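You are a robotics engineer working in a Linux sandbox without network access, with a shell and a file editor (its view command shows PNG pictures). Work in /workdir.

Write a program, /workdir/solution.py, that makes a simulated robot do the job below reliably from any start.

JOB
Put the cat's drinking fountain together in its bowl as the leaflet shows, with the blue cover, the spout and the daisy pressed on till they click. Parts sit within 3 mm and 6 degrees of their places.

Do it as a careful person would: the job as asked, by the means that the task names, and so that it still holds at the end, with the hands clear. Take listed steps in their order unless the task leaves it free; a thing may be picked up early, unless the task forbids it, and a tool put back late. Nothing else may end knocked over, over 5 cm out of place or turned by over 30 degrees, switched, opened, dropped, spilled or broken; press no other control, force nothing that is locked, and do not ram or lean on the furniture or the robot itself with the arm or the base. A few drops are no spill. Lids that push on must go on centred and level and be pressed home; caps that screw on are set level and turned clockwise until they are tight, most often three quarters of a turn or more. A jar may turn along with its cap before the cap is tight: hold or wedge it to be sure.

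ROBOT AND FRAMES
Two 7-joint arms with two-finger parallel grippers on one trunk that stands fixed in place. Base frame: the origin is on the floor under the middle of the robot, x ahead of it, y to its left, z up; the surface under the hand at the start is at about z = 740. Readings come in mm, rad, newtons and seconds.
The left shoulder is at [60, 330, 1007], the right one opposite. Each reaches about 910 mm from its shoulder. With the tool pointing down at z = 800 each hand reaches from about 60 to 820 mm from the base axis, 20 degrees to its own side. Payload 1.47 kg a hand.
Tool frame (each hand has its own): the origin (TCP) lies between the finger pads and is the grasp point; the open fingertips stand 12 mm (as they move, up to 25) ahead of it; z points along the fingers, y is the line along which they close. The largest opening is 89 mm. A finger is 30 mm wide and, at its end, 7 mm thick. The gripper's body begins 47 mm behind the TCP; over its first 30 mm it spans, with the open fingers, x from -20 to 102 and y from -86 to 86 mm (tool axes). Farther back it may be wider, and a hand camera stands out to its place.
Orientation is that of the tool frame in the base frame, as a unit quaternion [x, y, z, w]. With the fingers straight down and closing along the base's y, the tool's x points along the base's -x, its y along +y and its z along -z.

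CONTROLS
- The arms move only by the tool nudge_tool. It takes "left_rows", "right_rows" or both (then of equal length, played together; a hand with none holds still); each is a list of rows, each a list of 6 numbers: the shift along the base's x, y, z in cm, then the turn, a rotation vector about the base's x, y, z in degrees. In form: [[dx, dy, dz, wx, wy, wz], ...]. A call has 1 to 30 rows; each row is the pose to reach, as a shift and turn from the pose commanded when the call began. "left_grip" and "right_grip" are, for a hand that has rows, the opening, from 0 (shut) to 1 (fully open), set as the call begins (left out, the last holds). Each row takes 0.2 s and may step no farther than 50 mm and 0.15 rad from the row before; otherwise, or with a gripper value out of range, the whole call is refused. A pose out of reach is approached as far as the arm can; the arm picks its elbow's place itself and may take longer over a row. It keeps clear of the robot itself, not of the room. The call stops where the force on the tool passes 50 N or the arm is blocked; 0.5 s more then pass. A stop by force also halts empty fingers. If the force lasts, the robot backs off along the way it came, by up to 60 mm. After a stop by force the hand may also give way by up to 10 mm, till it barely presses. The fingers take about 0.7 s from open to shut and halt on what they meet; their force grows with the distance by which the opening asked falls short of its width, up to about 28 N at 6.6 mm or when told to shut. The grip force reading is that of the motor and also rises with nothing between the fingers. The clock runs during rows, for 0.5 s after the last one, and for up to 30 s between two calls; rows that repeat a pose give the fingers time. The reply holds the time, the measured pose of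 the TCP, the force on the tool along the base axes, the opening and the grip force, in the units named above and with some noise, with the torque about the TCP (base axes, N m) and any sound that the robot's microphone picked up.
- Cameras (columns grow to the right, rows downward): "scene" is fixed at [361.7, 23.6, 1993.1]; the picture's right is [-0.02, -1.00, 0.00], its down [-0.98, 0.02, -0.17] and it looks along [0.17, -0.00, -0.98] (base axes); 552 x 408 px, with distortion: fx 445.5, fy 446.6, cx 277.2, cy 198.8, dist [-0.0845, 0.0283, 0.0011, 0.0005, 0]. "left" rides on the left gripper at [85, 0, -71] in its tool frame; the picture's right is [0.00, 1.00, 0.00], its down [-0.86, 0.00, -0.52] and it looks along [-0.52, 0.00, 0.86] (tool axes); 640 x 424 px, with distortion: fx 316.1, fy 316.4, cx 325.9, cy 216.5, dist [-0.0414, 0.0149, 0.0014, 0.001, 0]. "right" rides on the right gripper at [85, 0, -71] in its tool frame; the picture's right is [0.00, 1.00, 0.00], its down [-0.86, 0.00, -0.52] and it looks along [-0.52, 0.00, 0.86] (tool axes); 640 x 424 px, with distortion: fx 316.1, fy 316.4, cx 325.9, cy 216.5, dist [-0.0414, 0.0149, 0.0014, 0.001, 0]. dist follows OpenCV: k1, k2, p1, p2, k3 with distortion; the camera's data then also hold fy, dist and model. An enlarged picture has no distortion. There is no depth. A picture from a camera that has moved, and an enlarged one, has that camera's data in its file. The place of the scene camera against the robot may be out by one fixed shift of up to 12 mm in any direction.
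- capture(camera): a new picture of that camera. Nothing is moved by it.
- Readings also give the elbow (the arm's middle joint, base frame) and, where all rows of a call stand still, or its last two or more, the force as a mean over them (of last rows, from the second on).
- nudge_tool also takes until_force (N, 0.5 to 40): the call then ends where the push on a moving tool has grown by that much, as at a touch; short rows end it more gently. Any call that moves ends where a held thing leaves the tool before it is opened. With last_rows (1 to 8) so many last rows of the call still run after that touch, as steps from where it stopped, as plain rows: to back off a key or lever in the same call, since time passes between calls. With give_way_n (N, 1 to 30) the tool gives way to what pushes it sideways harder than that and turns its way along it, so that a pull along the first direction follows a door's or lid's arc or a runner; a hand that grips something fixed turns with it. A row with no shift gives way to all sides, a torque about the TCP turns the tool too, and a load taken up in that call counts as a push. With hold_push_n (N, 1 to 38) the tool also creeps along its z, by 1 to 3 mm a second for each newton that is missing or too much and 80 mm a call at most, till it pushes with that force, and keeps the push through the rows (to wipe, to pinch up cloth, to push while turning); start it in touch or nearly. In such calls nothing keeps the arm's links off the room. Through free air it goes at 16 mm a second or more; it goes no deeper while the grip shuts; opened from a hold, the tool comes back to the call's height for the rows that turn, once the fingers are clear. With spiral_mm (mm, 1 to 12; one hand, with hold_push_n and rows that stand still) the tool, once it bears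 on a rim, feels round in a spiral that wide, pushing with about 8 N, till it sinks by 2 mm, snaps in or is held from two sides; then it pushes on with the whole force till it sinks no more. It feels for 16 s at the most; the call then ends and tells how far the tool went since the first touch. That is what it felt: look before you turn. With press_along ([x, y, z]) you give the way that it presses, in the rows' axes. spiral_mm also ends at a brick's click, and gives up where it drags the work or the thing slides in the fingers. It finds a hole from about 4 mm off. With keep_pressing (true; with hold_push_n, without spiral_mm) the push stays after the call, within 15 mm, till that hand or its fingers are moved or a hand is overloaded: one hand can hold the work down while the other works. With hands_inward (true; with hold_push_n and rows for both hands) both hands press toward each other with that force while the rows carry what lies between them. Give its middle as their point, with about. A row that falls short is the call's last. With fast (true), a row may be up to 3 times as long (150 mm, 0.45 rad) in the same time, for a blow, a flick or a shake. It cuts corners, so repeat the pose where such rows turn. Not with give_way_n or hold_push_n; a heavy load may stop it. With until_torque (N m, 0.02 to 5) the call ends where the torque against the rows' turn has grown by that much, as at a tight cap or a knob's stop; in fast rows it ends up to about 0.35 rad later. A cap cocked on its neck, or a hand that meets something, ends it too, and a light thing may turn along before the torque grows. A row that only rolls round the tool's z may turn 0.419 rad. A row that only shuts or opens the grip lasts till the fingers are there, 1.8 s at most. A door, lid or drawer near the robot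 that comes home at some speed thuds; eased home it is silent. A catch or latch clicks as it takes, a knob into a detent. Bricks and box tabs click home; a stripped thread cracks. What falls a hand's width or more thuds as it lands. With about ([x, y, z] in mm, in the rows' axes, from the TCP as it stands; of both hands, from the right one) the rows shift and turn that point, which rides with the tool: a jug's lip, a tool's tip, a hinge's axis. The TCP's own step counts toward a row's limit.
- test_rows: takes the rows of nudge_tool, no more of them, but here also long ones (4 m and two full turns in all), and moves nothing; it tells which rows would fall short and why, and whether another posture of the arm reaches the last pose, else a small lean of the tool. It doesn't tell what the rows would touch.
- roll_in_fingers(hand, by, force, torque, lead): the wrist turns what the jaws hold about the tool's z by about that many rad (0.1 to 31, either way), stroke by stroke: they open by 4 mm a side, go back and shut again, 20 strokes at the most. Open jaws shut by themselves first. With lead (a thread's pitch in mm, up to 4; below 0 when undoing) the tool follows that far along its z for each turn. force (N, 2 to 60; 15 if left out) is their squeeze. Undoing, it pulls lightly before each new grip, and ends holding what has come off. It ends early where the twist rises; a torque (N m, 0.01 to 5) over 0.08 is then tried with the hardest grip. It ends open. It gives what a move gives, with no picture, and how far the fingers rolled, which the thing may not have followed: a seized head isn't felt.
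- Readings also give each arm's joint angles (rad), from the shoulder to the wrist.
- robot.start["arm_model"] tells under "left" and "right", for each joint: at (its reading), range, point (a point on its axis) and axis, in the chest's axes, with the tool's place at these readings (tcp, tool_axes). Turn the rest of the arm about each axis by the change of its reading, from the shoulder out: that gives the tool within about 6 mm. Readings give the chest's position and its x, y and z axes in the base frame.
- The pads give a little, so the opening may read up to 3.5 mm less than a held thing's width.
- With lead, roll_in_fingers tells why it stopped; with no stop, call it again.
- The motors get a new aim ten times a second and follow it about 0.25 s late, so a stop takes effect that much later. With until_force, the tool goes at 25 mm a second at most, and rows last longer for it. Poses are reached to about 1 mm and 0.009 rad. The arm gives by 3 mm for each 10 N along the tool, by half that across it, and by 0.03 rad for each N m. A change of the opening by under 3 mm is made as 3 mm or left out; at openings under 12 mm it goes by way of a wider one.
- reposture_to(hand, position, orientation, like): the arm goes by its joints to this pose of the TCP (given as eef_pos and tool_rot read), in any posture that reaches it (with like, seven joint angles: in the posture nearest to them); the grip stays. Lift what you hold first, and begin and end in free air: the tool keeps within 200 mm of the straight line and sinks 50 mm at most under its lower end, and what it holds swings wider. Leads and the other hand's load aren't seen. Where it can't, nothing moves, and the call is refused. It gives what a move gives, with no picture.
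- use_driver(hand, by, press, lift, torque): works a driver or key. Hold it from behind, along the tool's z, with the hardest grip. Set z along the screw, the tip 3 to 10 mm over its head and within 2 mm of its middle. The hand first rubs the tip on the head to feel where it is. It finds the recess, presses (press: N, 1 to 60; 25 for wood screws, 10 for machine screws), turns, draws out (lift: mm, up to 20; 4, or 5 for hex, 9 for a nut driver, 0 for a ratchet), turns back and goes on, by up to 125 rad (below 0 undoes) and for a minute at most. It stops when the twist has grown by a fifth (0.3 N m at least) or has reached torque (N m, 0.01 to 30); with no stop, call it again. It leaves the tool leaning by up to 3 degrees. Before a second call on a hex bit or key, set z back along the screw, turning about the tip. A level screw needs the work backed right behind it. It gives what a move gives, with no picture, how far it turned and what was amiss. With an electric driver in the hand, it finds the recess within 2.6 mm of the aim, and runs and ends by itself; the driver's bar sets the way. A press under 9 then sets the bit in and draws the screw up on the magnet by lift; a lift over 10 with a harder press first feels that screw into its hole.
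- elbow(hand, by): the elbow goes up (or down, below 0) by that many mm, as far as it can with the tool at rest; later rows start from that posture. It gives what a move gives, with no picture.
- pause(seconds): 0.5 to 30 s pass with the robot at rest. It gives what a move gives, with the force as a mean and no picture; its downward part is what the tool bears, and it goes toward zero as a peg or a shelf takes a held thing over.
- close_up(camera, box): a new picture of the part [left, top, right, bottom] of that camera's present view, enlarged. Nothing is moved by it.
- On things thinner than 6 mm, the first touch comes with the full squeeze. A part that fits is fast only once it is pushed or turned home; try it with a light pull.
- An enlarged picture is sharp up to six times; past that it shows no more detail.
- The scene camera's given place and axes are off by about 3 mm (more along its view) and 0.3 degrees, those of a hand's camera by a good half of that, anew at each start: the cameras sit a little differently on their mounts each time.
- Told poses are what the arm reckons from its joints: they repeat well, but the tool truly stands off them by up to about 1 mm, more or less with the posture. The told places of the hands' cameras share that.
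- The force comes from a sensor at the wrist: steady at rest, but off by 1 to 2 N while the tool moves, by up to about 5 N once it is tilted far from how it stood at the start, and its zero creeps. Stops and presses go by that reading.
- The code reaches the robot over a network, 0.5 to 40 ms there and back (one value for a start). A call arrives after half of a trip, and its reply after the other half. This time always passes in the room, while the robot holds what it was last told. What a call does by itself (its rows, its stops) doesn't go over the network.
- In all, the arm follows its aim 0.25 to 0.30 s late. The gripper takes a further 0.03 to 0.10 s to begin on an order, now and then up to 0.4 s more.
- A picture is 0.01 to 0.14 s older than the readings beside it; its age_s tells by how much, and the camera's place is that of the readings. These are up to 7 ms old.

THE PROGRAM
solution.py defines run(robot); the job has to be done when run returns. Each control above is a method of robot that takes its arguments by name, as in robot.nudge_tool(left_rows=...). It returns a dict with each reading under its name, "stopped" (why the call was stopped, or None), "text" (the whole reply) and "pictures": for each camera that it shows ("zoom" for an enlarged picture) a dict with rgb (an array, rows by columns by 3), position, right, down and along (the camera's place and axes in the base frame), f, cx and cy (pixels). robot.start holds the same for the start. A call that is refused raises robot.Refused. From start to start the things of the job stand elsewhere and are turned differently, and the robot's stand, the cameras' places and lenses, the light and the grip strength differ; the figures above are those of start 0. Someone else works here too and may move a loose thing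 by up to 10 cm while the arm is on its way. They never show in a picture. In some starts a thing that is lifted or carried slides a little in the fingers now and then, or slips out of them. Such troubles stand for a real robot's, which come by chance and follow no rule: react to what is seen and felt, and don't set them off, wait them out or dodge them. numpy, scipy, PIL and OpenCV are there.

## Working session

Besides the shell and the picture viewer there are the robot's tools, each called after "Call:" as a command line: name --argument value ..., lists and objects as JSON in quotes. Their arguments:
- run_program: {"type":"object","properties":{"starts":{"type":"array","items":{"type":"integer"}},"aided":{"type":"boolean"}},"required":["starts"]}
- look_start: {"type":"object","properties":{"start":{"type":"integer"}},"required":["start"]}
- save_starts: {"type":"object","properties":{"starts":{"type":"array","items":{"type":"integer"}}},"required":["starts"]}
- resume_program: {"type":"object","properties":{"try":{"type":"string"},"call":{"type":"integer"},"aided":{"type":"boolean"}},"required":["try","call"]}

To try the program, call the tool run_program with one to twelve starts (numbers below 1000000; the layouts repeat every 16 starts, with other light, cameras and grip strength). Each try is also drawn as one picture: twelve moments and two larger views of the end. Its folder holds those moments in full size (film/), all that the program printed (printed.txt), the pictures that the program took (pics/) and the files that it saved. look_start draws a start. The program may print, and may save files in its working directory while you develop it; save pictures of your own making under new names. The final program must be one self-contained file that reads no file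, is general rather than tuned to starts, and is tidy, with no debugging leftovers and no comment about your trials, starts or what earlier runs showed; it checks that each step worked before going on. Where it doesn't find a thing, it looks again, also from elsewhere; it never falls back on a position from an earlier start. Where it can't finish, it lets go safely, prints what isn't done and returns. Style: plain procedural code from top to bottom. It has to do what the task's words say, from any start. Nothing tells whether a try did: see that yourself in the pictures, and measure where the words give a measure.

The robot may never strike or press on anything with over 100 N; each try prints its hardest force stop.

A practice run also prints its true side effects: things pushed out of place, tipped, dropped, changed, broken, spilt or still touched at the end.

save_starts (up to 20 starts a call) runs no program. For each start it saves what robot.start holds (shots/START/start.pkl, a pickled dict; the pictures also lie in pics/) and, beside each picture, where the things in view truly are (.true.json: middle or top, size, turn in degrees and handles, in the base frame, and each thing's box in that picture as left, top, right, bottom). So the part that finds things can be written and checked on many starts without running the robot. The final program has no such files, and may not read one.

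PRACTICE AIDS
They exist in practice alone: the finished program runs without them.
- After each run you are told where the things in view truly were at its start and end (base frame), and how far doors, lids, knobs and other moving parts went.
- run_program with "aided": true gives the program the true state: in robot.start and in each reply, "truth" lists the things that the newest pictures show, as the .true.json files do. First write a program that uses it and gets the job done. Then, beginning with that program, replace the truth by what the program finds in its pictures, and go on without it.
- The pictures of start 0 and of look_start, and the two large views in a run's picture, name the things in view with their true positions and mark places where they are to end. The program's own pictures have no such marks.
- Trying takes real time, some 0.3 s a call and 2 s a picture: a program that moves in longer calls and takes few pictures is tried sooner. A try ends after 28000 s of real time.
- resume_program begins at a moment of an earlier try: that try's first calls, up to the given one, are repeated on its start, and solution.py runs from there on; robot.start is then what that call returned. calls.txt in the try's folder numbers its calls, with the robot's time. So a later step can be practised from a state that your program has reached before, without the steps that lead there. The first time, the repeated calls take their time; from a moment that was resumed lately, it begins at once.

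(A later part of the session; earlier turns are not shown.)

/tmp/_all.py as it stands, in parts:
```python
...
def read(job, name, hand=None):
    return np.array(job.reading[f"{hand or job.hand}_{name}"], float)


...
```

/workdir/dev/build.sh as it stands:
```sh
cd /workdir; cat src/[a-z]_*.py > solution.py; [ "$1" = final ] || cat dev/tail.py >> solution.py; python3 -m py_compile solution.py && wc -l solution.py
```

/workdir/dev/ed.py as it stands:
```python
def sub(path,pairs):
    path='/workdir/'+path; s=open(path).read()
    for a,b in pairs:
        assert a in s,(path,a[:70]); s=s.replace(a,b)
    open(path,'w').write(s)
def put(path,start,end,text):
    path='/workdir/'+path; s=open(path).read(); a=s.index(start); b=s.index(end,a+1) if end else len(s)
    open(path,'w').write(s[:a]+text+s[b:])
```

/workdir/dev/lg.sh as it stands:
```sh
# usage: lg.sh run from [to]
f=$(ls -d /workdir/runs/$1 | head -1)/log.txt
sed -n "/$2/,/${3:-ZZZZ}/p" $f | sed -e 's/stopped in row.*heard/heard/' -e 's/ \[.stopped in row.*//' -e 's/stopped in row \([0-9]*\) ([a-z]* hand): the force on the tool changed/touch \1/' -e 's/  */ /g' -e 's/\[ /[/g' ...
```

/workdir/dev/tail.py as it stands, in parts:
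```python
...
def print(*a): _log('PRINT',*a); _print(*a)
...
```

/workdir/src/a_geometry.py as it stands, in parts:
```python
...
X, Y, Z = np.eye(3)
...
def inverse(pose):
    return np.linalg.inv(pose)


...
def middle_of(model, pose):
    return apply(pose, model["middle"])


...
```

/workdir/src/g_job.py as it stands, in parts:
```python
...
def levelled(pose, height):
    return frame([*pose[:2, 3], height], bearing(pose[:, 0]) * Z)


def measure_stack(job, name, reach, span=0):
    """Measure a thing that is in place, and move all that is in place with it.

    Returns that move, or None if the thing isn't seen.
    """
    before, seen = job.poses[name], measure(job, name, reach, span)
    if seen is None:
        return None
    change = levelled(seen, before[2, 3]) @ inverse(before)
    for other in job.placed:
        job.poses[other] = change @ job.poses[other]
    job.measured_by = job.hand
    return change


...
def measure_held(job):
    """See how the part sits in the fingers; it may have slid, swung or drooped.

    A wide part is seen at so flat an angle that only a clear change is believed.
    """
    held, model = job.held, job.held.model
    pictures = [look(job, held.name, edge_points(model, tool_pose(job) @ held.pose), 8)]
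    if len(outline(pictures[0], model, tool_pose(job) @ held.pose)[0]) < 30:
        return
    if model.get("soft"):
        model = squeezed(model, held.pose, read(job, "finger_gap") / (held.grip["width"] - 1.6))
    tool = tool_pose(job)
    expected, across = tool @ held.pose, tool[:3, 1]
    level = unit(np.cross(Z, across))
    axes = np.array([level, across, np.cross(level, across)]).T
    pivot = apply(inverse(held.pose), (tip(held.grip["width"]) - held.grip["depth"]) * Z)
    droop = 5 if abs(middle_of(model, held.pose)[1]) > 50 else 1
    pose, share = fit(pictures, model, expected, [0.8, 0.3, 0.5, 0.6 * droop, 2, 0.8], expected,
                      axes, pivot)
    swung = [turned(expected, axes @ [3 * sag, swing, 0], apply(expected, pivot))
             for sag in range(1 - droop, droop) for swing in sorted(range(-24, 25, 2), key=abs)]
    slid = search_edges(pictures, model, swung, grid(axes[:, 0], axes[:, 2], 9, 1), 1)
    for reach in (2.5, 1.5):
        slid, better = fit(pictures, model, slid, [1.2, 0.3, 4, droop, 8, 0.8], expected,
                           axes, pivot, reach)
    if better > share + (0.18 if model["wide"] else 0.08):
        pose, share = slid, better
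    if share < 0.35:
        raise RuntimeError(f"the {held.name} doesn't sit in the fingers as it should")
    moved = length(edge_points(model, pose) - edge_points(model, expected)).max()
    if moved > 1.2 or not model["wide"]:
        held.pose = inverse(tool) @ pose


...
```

View /workdir/start0/pics/000_scene.png

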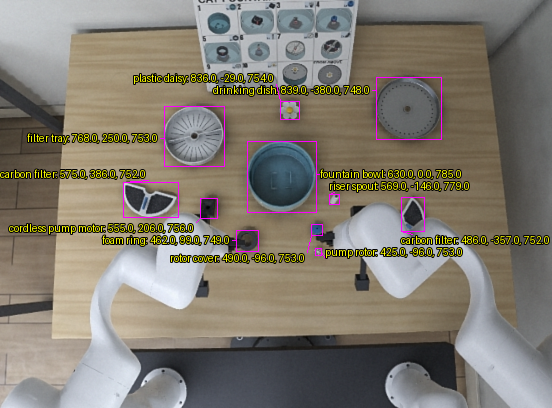

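View /workdir/runs/049_start5003/film.png

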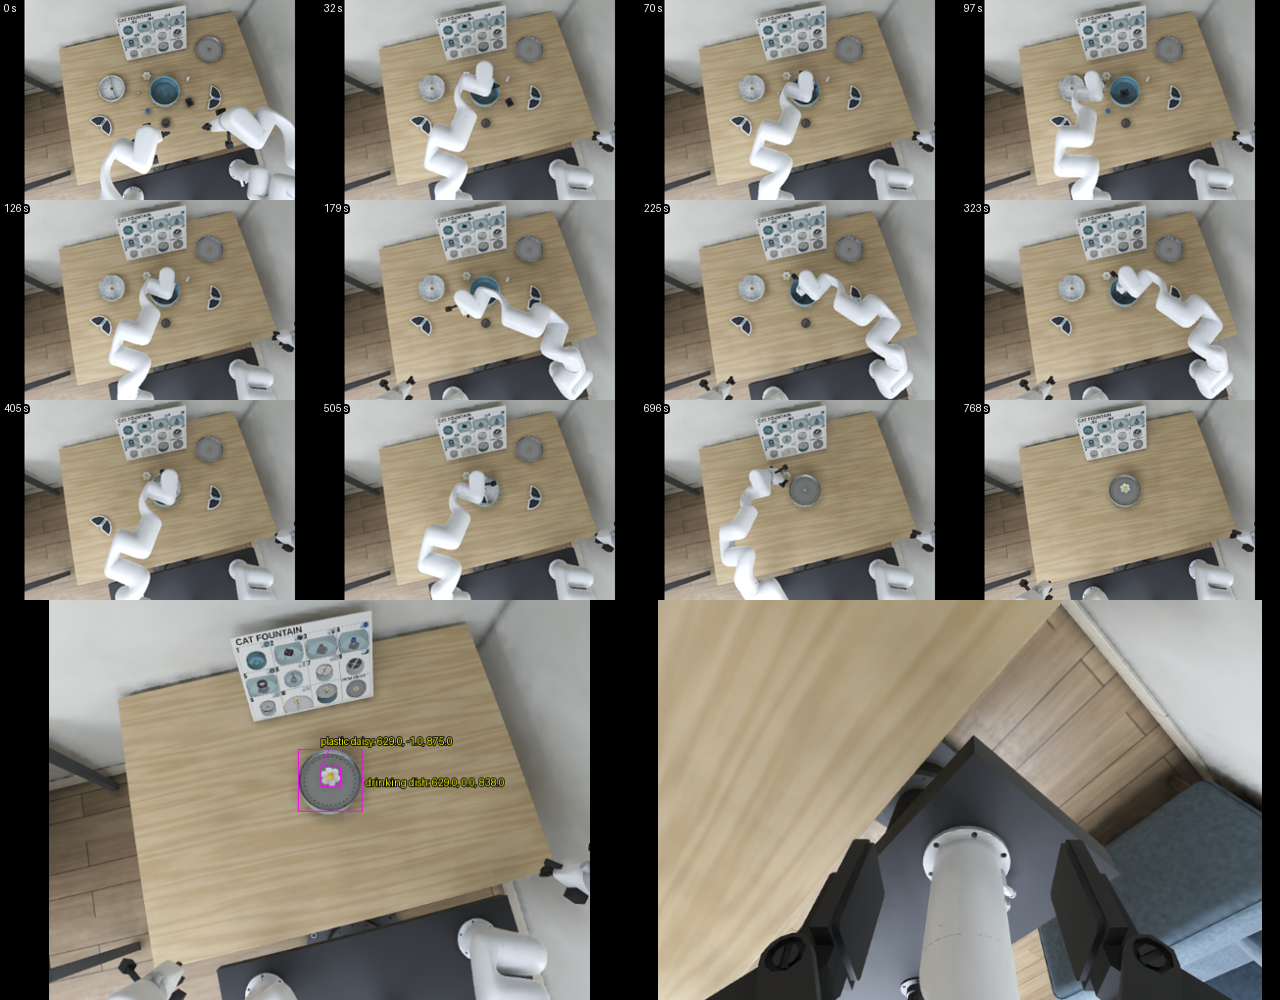

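```bash
cd /workdir && cat > dev/filt_stat.py <<'E'
import glob,re,sys,numpy as np
np.set_printoptions(precision=1,suppress=True,linewidth=200)
BY=[0,0,-50,-100,100,100,-50,0,-50,50,100,0,100,-100,50,0]
w=lambda a:(a+90)%180-90
D=[];T=[];Y=[];Fr=[]
for f in sorted(glob.glob('/workdir/runs/0[2-9]*/log.txt')):
    run=f.split('/')[3]
    if run<(sys.argv[1:] or ['021'])[0]: continue
    s=open(f).read(); k=int(run.split('start')[1])%16; b=np.array([680 if k==8 else 630,BY[k]])
    if 'END' not in s or "'dish'" not in s[s.index('END'):].split('\n')[0]: continue
    tr=re.search(r'true filter tray \[([-\d.]+), ([-\d.]+), [^\]]*\] ([-\d.]+)',s)
    fs=re.findall(r'true carbon filter \[([-\d.]+), ([-\d.]+), [^\]]*\] ([-\d.]+)',s)
    if not tr: continue
    t=np.array([float(tr[1]),float(tr[2])])-b; ty=w(float(tr[3])-90)
    out=[]
    for x,y,a in fs:
        p=np.array([float(x),float(y)])-b; p[1]-=42.2*np.sign(p[1]); out.append(p); D.append(np.hypot(*p))
        Fr.append([p[0]-t[0]+np.sign(float(y)-b[1])*42.2*np.radians(ty),(p[1]-t[1])*np.sign(float(y)-b[1])])
    seg=[g for g in s.split(' PART ') if g.startswith('tray') and 'eased' in g]
    ys=[]
    if seg:
        pre=s[:s.index(seg[-1])+len(seg[-1])]
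        ys=[w(float(a)-90) for a in re.findall(r'measure bowl .*?\] yaw ([-\d.]+)',pre)]
        tt=re.findall(r'measure tray .*?\] yaw ([-\d.]+).* yaw ([-\d.]+) tilt',seg[-1])[-1:]
    T.append(t);Y.append(ty)
    print(run,'tray',t,ty,'filters',*out,'bowl yaw est',np.array(ys),tt if seg else '')
print('filter',len(D),np.sort(D)[-8:],'tray sd',np.std(T,0),np.mean(T,0),'yaw sd',np.std(Y),'rel',np.mean(Fr,0),np.std(Fr,0))
E
python3 dev/filt_stat.py | cut -c1-170
```

```text
022_start0 tray [1. 0.] 0.0 filters [ 1.  -1.2] [1.  0.2] bowl yaw est [ 0.1  0.   0.  -0.5  0.   1.6  0.3  0.3] [('90.2', '90.0')]
022_start1 tray [ 0. -1.] 0.0 filters [ 0.  -1.2] [0.  0.2] bowl yaw est [0.2 0.  0.  0.3 0.7 0.4 0.2 0.2] [('89.9', '-90.0')]
022_start2 tray [0. 0.] 1.0 filters [-1.  -0.2] [1.  0.2] bowl yaw est [ 0.1  0.   0.4  0.5 -0.7  0.4  1.4  1.4] [('-88.7', '-89.0')]
022_start7 tray [0. 0.] 1.0 filters [-1.  -0.2] [1.  0.2] bowl yaw est [ 0.2 -0.1  0.1  0.4  0.9  0.3  1.2  1.2] [('91.1', '91.0')]
023_start10 tray [1. 0.] 1.0 filters [ 1.  -0.8] [ 1.  -1.2] bowl yaw est [ 0.1  0.  -0.5  1.   0.8] [('90.6', '91.0')]
023_start11 tray [-1. -1.] 1.0 filters [-2.  -1.2] [ 0.  -0.8] bowl yaw est [ 0.2 -0.1  0.1  0.1  0.4  0.5  0.8  0.8] [('-89.1', '91.0')]
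023_start13 tray [0. 0.] -1.0 filters [-1.   1.2] [2.  0.8] bowl yaw est [ 0.1  0.1  0.4  0.9 -0.2 -1.1 -1.1] [('88.7', '-91.0')]
023_start15 tray [-1.  0.] 0.0 filters [ 0.  -0.8] [-1.  -0.2] bowl yaw est [ 0.1 -0.1  0.   0.1  0.4 -0.2 -0.2  0.6  0.2  0.2] [('90.4', '-90.0')]
023_start3 tray [0. 1.] 0.0 filters [-1.   0.8] [0.  0.2] bowl yaw est [ 0.1  0.   0.  -0.2  0.2 -0.5 -0.5] [('90.0', '-90.0')]
023_start6 tray [0. 0.] 0.0 filters [-1.   0.2] [ 0.  -0.2] bowl yaw est [ 0.   0.   0.1  0.3  0.6  0.2 -0.4 -0.4] [('-90.4', '90.0')]
023_start8 tray [-1.  0.] 1.0 filters [-2.  -0.2] [0.  0.2] bowl yaw est [ 0.1  0.   0.3 -0.3  0.4  0.   1.3  1.3] [('-88.7', '91.0')]
023_start9 tray [-1. -1.] 0.0 filters [-1.  -0.2] [ 0.  -0.8] bowl yaw est [ 0.  -0.1  0.1  0.7  0.3  0.6] [('90.2', '90.0')]
024_start1 tray [1. 0.] 0.0 filters [ 1.  -0.2] [0.  0.2] bowl yaw est [-0.1  0.1  0.   0.6  0.6  0.   0. ] [('90.0', '-90.0')]
024_start2 tray [0. 0.] 1.0 filters [-1.  -0.2] [1.  0.2] bowl yaw est [ 0.   0.   0.2  1.  -0.5  0.3  1.2  1.2] [('-89.0', '-89.0')]
024_start4 tray [0. 0.] 1.0 filters [-1.  -0.2] [1.  0.2] bowl yaw est [0.  0.1 0.3 1.1 0.8] [('90.8', '-89.0')]
024_start8 tray [-2.  0.] -1.0 filters [-1.  -0.2] [-2.   0.2] bowl yaw est [ 0.2  0.   0.2  0.   0.5 -0.7 -1.  -1. ] [('-90.9', '89.0')]
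026_start6 tray [0. 1.] 0.0 filters [0.  1.2] [-1.   0.8] bowl yaw est [ 0.   0.   0.1  0.   0.8  0.3  0.2  0.3 -0.3  0.4 -0.1 -0.1] [('-89.9', '90.0')]
030_start100 tray [1. 0.] 0.0 filters [ 1.  -0.2] [0.  0.2] bowl yaw est [-0.1  0.1  0.1  0.1  0.2] [('90.2', '-90.0')]
030_start101 tray [0. 1.] 0.0 filters [0.  1.2] [0.  1.8] bowl yaw est [ 0.   0.   0.  -0.2  0. ] [('-89.9', '-90.0')]
030_start102 tray [-1. -1.] 0.0 filters [ 0.  -0.8] [-1.  -1.2] bowl yaw est [ 0.  -0.1  0.2  0.   0.4  0.4  0.5  0.5] [('-89.9', '90.0')]
030_start103 tray [ 1. -1.] 0.0 filters [ 1.  -1.2] [ 1.  -0.8] bowl yaw est [0.3 0.1 0.1 0.5 0.8 0.9 0.2 0.2] [('90.2', '90.0')]
031_start104 tray [0. 0.] -2.0 filters [-2.   0.2] [ 2.  -0.2] bowl yaw est [ 0.2  0.   0.2  0.3  0.5 -0.2 -1.6 -1.6] [('-91.9', '88.0')]
031_start110 tray [-1.  1.] 0.0 filters [-1.   0.8] [-1.   0.2] bowl yaw est [ 0.  -0.1  0.3  0.9  0.2  0.2] [('-89.9', '90.0')]
032_start107 tray [1. 1.] -1.0 filters [2.  0.8] [2.  1.2] bowl yaw est [] 
033_start109 tray [0. 1.] -1.0 filters [-1.   1.2] bowl yaw est [ 0.  -0.7 -0.7] [('89.2', '-91.0')]
034_start112 tray [ 1. -1.] 1.0 filters [ 0.  -1.2] [ 2.  -0.8] bowl yaw est [ 0.  -0.1 -0.5 -0.5  0.7  1.4  1.4] [('91.4', '91.0')]
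034_start113 tray [0. 0.] -1.0 filters [0.  0.2] [2.  0.8] bowl yaw est [-0.2 -0.2 -0.4 -0.9  0.3 -0.7 -0.7] [('89.2', '-91.0')]
034_start114 tray [0. 0.] 1.0 filters [ 0.  -0.2] [ 1.  -0.8] bowl yaw est [ 0.   0.  -0.2  0.9 -0.5  0.5  0.5  0.5] [('-89.6', '-89.0')]
034_start115 tray [0. 0.] -1.0 filters [ 1.  -0.2] [0.  0.2] bowl yaw est [ 0.1  0.1  0.2 -0.1  0.5 -1.1 -1.1] [('88.8', '-91.0')]
034_start120 tray [-1. -1.] 1.0 filters [-2.  -0.2] [ 1.  -0.8] bowl yaw est [-0.2  0.   0.2  0.4  0.5 -0.4  1.2  1.2] [('-89.2', '91.0')]
034_start121 tray [0. 0.] 1.0 filters [ 0.  -0.2] [1.  0.2] bowl yaw est [-0.1  0.   0.   0.7  0.5  0.7] [('90.6', '91.0')]
034_start122 tray [ 0. -1.] 1.0 filters [ 1.  -1.8] [-1.  -0.2] bowl yaw est [-0.2  0.  -0.3  0.4  1. ] [('91.2', '91.0')]
034_start123 tray [ 1. -1.] 1.0 filters [ 1.  -0.2] [ 2.  -0.8] bowl yaw est [-0.2  0.   0.4  0.9  0.5  0.8  0.8] [('-89.1', '91.0')]
036_start2001 tray [0. 1.] 2.0 filters [-1.   0.8] [2.  1.2] bowl yaw est [ 0.   0.  -0.3  1.   0.5  1.6  1.6] [('91.4', '-88.0')]
036_start2003 tray [0. 1.] 0.0 filters [-2.   0.8] [-1.   0.2] bowl yaw est [ 0.1  0.   0.1  0.1  0.4 -0.3 -0.3] [('90.2', '-90.0')]
041_start2001 tray [0. 0.] 2.0 filters [-1.  -1.2] [1.  0.2] bowl yaw est [ 0.  -0.2 -0.1 -0.1  1.1  0.5  1.6  1.6] [('91.8', '-88.0')]
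041_start2002 tray [-1.  1.] 1.0 filters [-1.   0.8] [1.  2.2] bowl yaw est [0.  0.  0.2 0.9 0.  0.3 1.  1. ] [('-88.7', '-89.0')]
041_start3006 tray [0. 0.] 2.0 filters [-1.  -0.2] [2.  1.2] bowl yaw est [0.  0.  0.  0.  0.8 1.8 1.8] [('-87.9', '92.0')]
041_start3039 tray [1. 1.] 0.0 filters [1.  0.2] [2.  0.8] bowl yaw est [ 0.   0.1  0.2  0.9  0.1 -0.5  0.3 -0.4 -0.4] [('89.6', '-90.0')]
041_start3044 tray [-1.  0.] 0.0 filters [0.  0.8] [-1.   0.2] bowl yaw est [0.1 0.1 0.2 0.3 0. ] [('89.6', '-90.0')]
041_start3047 tray [1. 0.] 0.0 filters [ 1.  -0.2] [1.  0.2] bowl yaw est [ 0.1 -0.1  0.  -0.1  0.5  1.1  0.2  0.2] [('90.2', '90.0')]
041_start3049 tray [0. 1.] 1.0 filters [-1.  -0.2] [0.  0.2] bowl yaw est [-0.2 -0.2  0.1  0.3  0.5  0.4] [('90.5', '91.0')]
041_start3056 tray [ 1. -1.] 1.0 filters [ 1.  -0.2] [ 1.  -0.8] bowl yaw est [0.1 0.1 0.1 0.2 0.8 1.3 1.  1. ] [('90.8', '91.0')]
048_start10 tray [0. 0.] 1.0 filters [ 0.  -0.8] [ 0.  -0.2] bowl yaw est [0.  0.1 0.5 1.1 1.3] [('91.2', '91.0')]
048_start100 tray [0. 0.] 1.0 filters [ 1.  -1.2] [1.  0.2] bowl yaw est [0.  0.  0.1 0.5 0.4] [('90.5', '-89.0')]
048_start101 tray [0. 1.] -1.0 filters [-1.   1.2] [ 2.  -0.2] bowl yaw est [ 0.1  0.   0.7 -0.4 -0.5] [('-90.8', '-91.0')]
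048_start113 tray [-1.  1.] 1.0 filters [0.  2.2] [-1.   0.8] bowl yaw est [-0.1 -0.1 -0.8 -1.5  0.2  0.8  0.8] [('91.2', '-89.0')]
048_start122 tray [ 0. -1.] 1.0 filters [ 0.  -1.8] [-1.  -1.2] bowl yaw est [-0.3 -0.2 -0.1  0.6  0.9] [('90.6', '91.0')]
048_start3044 tray [-1.  0.] 1.0 filters [-1.  -0.2] [2.  1.2] bowl yaw est [ 0.   0.1 -0.2  0.7  0.9] [('91.5', '-89.0')]
filter 97 [2.2 2.2 2.3 2.3 2.3 2.3 2.3 2.4] tray sd [0.7 0.7] [-0.  0.] yaw sd 0.8735075330217428 rel [ 0.2 -0.1] [0.7 0.6]
```

```bash
cd /workdir && python3 - <<'E'
exec(open('dev/ed.py').read())
sub('src/g_job.py',[('''    A wide part is seen at so flat an angle that only a clear change is believed.
''','''    A part that is held by its rim is seen at so flat an angle that only a clear change counts.
'''),
('''    droop = 5 if abs(middle_of(model, held.pose)[1]) > 50 else 1
''','''    by_rim = abs(middle_of(model, held.pose)[1]) > 50
    droop = 5 if by_rim else 1
'''),
('(0.18 if model["wide"] else 0.08)','(0.18 if by_rim else 0.08)'),
('if moved > 1.2 or not model["wide"]:','if moved > 1.2 or not by_rim:'),
('''    Returns that move, or None if the thing isn't seen.
''','''    Returns that move, or None if the thing isn't seen. The bowl shows its turn poorly once
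    the motor is in it, so from then on only a search with a span turns it.
'''),
('''    change = levelled(seen, before[2, 3]) @ inverse(before)
    for other in job.placed:
        job.poses[other] = change @ job.poses[other]
''','''    change, bowl = levelled(seen, before[2, 3]) @ inverse(before), job.poses["bowl"]
    for other in job.placed:
        job.poses[other] = change @ job.poses[other]
    if "motor" in job.placed and not span:
        job.poses["bowl"][:3, :3] = bowl[:3, :3]
''')])
E
sed -n '/^def measure_stack/,/^def hover/p' src/g_job.py; sh dev/lg.sh 048_start3044 "PART motor" "PART rotor" | cut -c1-170 | head -20; ls runs/049_start5010/pics | tail -50 | tr '\n' ' '
```

```text
def measure_stack(job, name, reach, span=0):
    """Measure a thing that is in place, and move all that is in place with it.

    Returns that move, or None if the thing isn't seen. The bowl shows its turn poorly once
    the motor is in it, so from then on only a search with a span turns it.
    """
    before, seen = job.poses[name], measure(job, name, reach, span)
    if seen is None:
        return None
    change, bowl = levelled(seen, before[2, 3]) @ inverse(before), job.poses["bowl"]
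    for other in job.placed:
        job.poses[other] = change @ job.poses[other]
    if "motor" in job.placed and not span:
        job.poses["bowl"][:3, :3] = bowl[:3, :3]
    job.measured_by = job.hand
    return change


def hover(job, point, height, gap, hands=SIDE, turns=range(-90, 91, 15)):
 33 PART motor call 19 real 30
 33 plan 0.3s motor left final grip 0 w 50 66 [734.8 251.8 776 ] beta 8 tilt 0 far 604 -> [630 99 748.]
 38 measure motor #4 q 0.87 n 382 [734.5 252.3 740 ] yaw -88.3 lean 0.0 moved [-0.3 0.5 -0 ] | true d [0.5 -0.7] z 740.0 yaw 92.0 tilt 0
 38 plan 0.3s motor left final grip 0 w 50 66 [734.5 252.3 775.9] beta 8 tilt 0 far 603 -> [630 99 748.]
 44 measure motor #5 q 0.68 n 374 [733.8 252.3 740 ] yaw -88.3 lean 0.0 moved [-0.7 0 -0 ] | true d [-0.2 -0.7] z 740.0 yaw 92.0 tilt 0
 53 took motor gap 50.2 in hand [-0.1 0 36 ]
 59 held #6 q 0.70 n 315 #7 q 0.71 n 315 #8 q 0.69 n 315 moved [0.4 0 0.1] [-0.1 -0.3 0.1] gap 50.2 | true d [-0.1 -1.6] z 845.0 yaw 92.0 tilt 0
 63 held #9 q 0.71 n 315 #10 q 0.72 n 315 #11 q 0.70 n 315 moved [-0 -0.1 -0.1] [0.1 -0.2 -0.2] gap 50.2 | true d [0.5 -1.5] z 845.0 yaw 90.0 tilt 0
 65 measure bowl #12 q 0.89 n 458 [630.6 99 739.9] yaw -89.9 lean 0.0 moved [0.2 0.3 -0.1] | true d [0.6 -1.1] z 740.0 yaw -90.0 tilt 0
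 70 held #13 q 0.66 n 314 #14 q 0.72 n 314 #15 q 0.69 n 315 moved [0.6 0.1 -0.2] [-0.1 0.6 0.2] gap 50.2 | true d [0.7 -0.9] z 762.0 yaw 90.0 tilt 1
 72 measure bowl #16 q 0.65 n 132 [630.2 98.9 740.2] yaw -90.2 lean 0.0 moved [-0.4 -0 0.2] | true d [0.2 -1 ] z 740.0 yaw -90.0 tilt 0
 75 reply [629.0, 99.3, 784.1] F [0.3, -0.2, 0.2] gap 50.2 touch; the commanded pose now lies on the ro []
 79 lowered to 0.3 off [-0.2 0.2] F [0.3 -0.2 0.2]
 79 eased True 0.3
 87 measure bowl #17 q 0.77 n 338 [630.9 98.9 739.9] yaw -89.3 lean 0.0 moved [0.8 -0 -0.1] | true d [0.9 -1.1] z 740.0 yaw -90.0 tilt 0
 88 measure motor #18 q 0.82 n 381 [629.8 99 748 ] yaw -90.0 lean 0.8 moved [-1.1 0.1 -0 ] | true d [0.1 -1.1] z 748.0 yaw 90.0 tilt 0
 88 PART rotor call 57 real 75
458_zoom.json 458_zoom.png 464_zoom.json 464_zoom.png 466_zoom.json 466_zoom.png 478_zoom.json 478_zoom.png 480_zoom.json 480_zoom.png 483_zoom.json 483_zoom.png 487_zoom.json 487_zoom.png 495_zoom.json 495_zoom.png 498_zoom.json 498_zoom.png 501_zoom.json 501_zoom.png 504_zoom.json 504_zoom.png 506_zoom.json 506_zoom.png 518_zoom.json 518_zoom.png 520_zoom.json 520_zoom.png 523_zoom.json 523_zoom.png 527_zoom.json 527_zoom.png 534_zoom.json 534_zoom.png 544_zoom.json 544_zoom.png 548_zoom.json 548_zoom.png 558_zoom.json 558_zoom.png 561_zoom.json 561_zoom.png 563_zoom.json 563_zoom.png 567_zoom.json 567_zoom.png 569_zoom.json 569_zoom.png 578_zoom.json 578_zoom.png 
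```

View /workdir/runs/049_start5010/film.png

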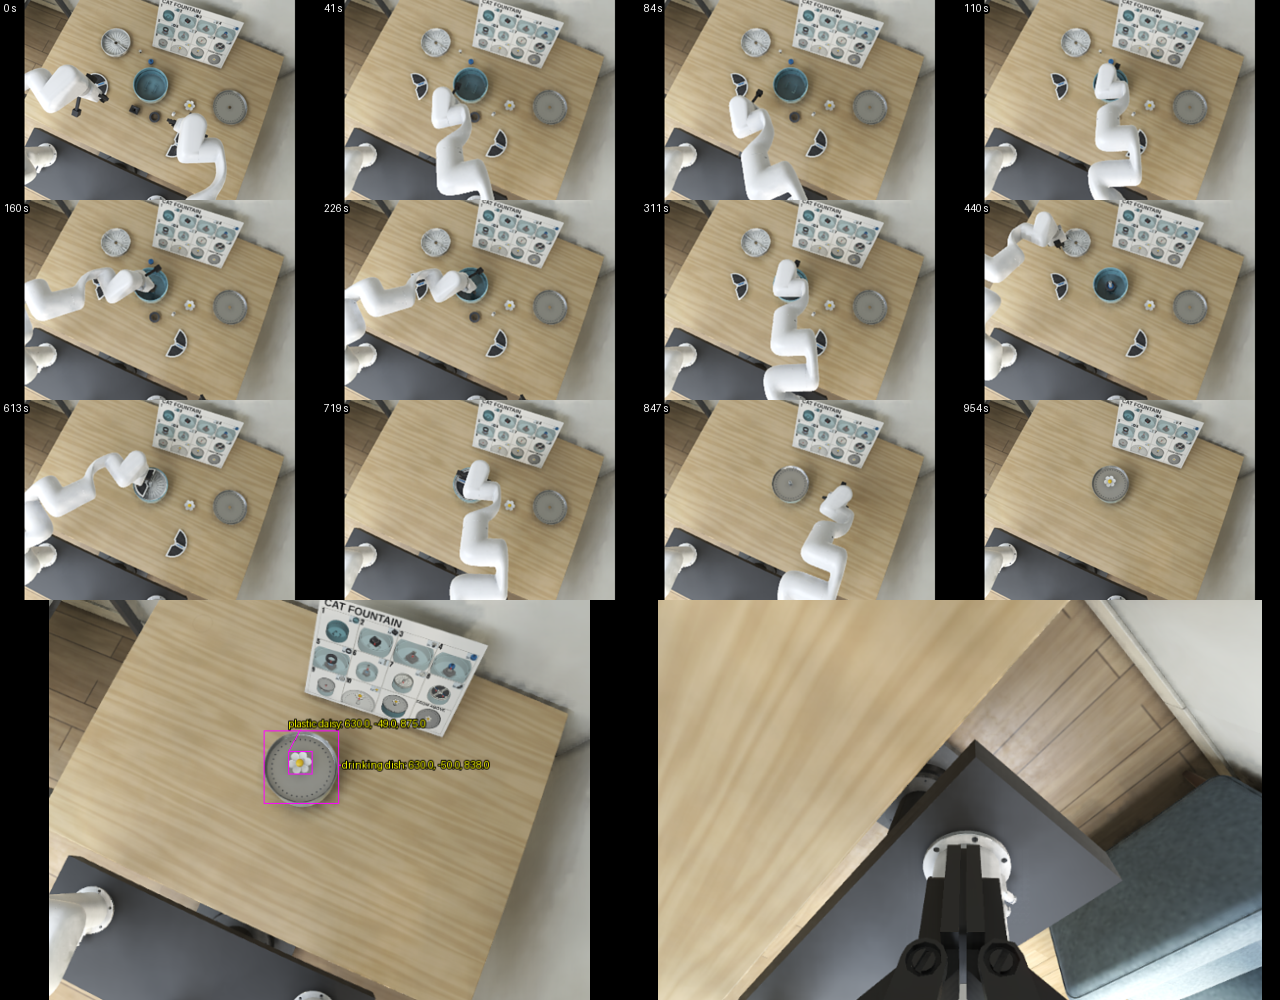

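```bash
cd /workdir && python3 - <<'E'
exec(open('dev/ed.py').read())
sub('src/g_job.py',[('''    Returns that move, or None if the thing isn't seen. The bowl shows its turn poorly once
    the motor is in it, so from then on only a search with a span turns it.
''','''    Returns that move, or None if the thing isn't seen. The bowl shows its turn poorly once
    the motor is in it, so it keeps that unless the search has a span.
'''),('''if "motor" in job.placed and not span:''','if not span:')])
E
ls runs/049_start5010/pics/*.png | tail -26 | sed 's/.*\///' | tr '\n' ' '; python3 -c "
import cv2,numpy as np
ims=[cv2.resize(cv2.imread(f'runs/049_start5010/pics/{k}_zoom.png'),(390,258)) for k in (483,487,495,498,501,504,506,518,520,523,527,534)]
cv2.imwrite('/tmp/m.png',np.vstack([np.hstack(ims[k:k+4]) for k in (0,4,8)]))"
```

```text
456_zoom.png 458_zoom.png 464_zoom.png 466_zoom.png 478_zoom.png 480_zoom.png 483_zoom.png 487_zoom.png 495_zoom.png 498_zoom.png 501_zoom.png 504_zoom.png 506_zoom.png 518_zoom.png 520_zoom.png 523_zoom.png 527_zoom.png 534_zoom.png 544_zoom.png 548_zoom.png 558_zoom.png 561_zoom.png 563_zoom.png 567_zoom.png 569_zoom.png 578_zoom.png 
```

View /tmp/m.png

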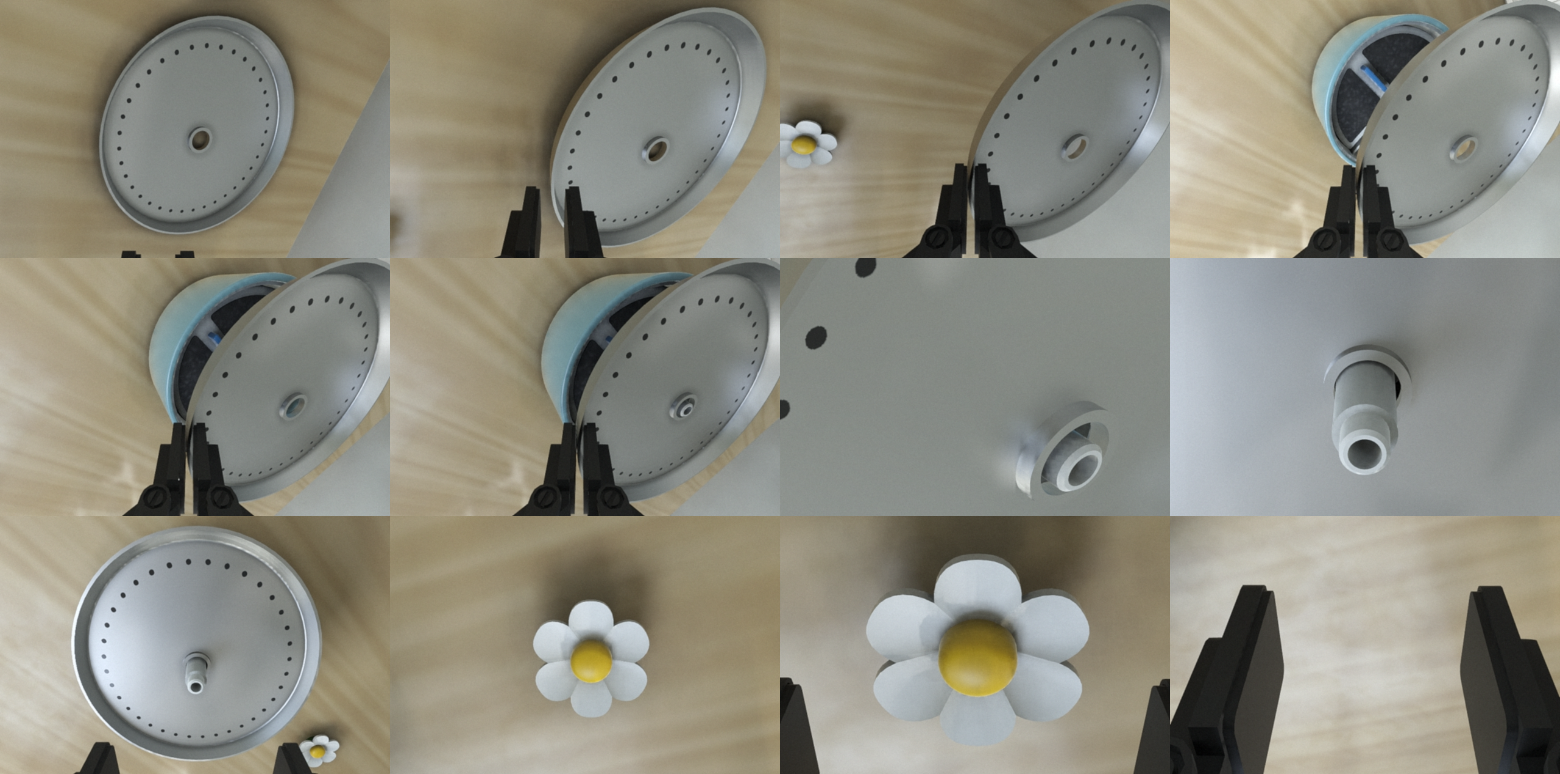

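```bash
cd /workdir && sh dev/build.sh final && awk 'length>100{print FILENAME": "FNR": "length}' solution.py
```

```text
1754 solution.py
```

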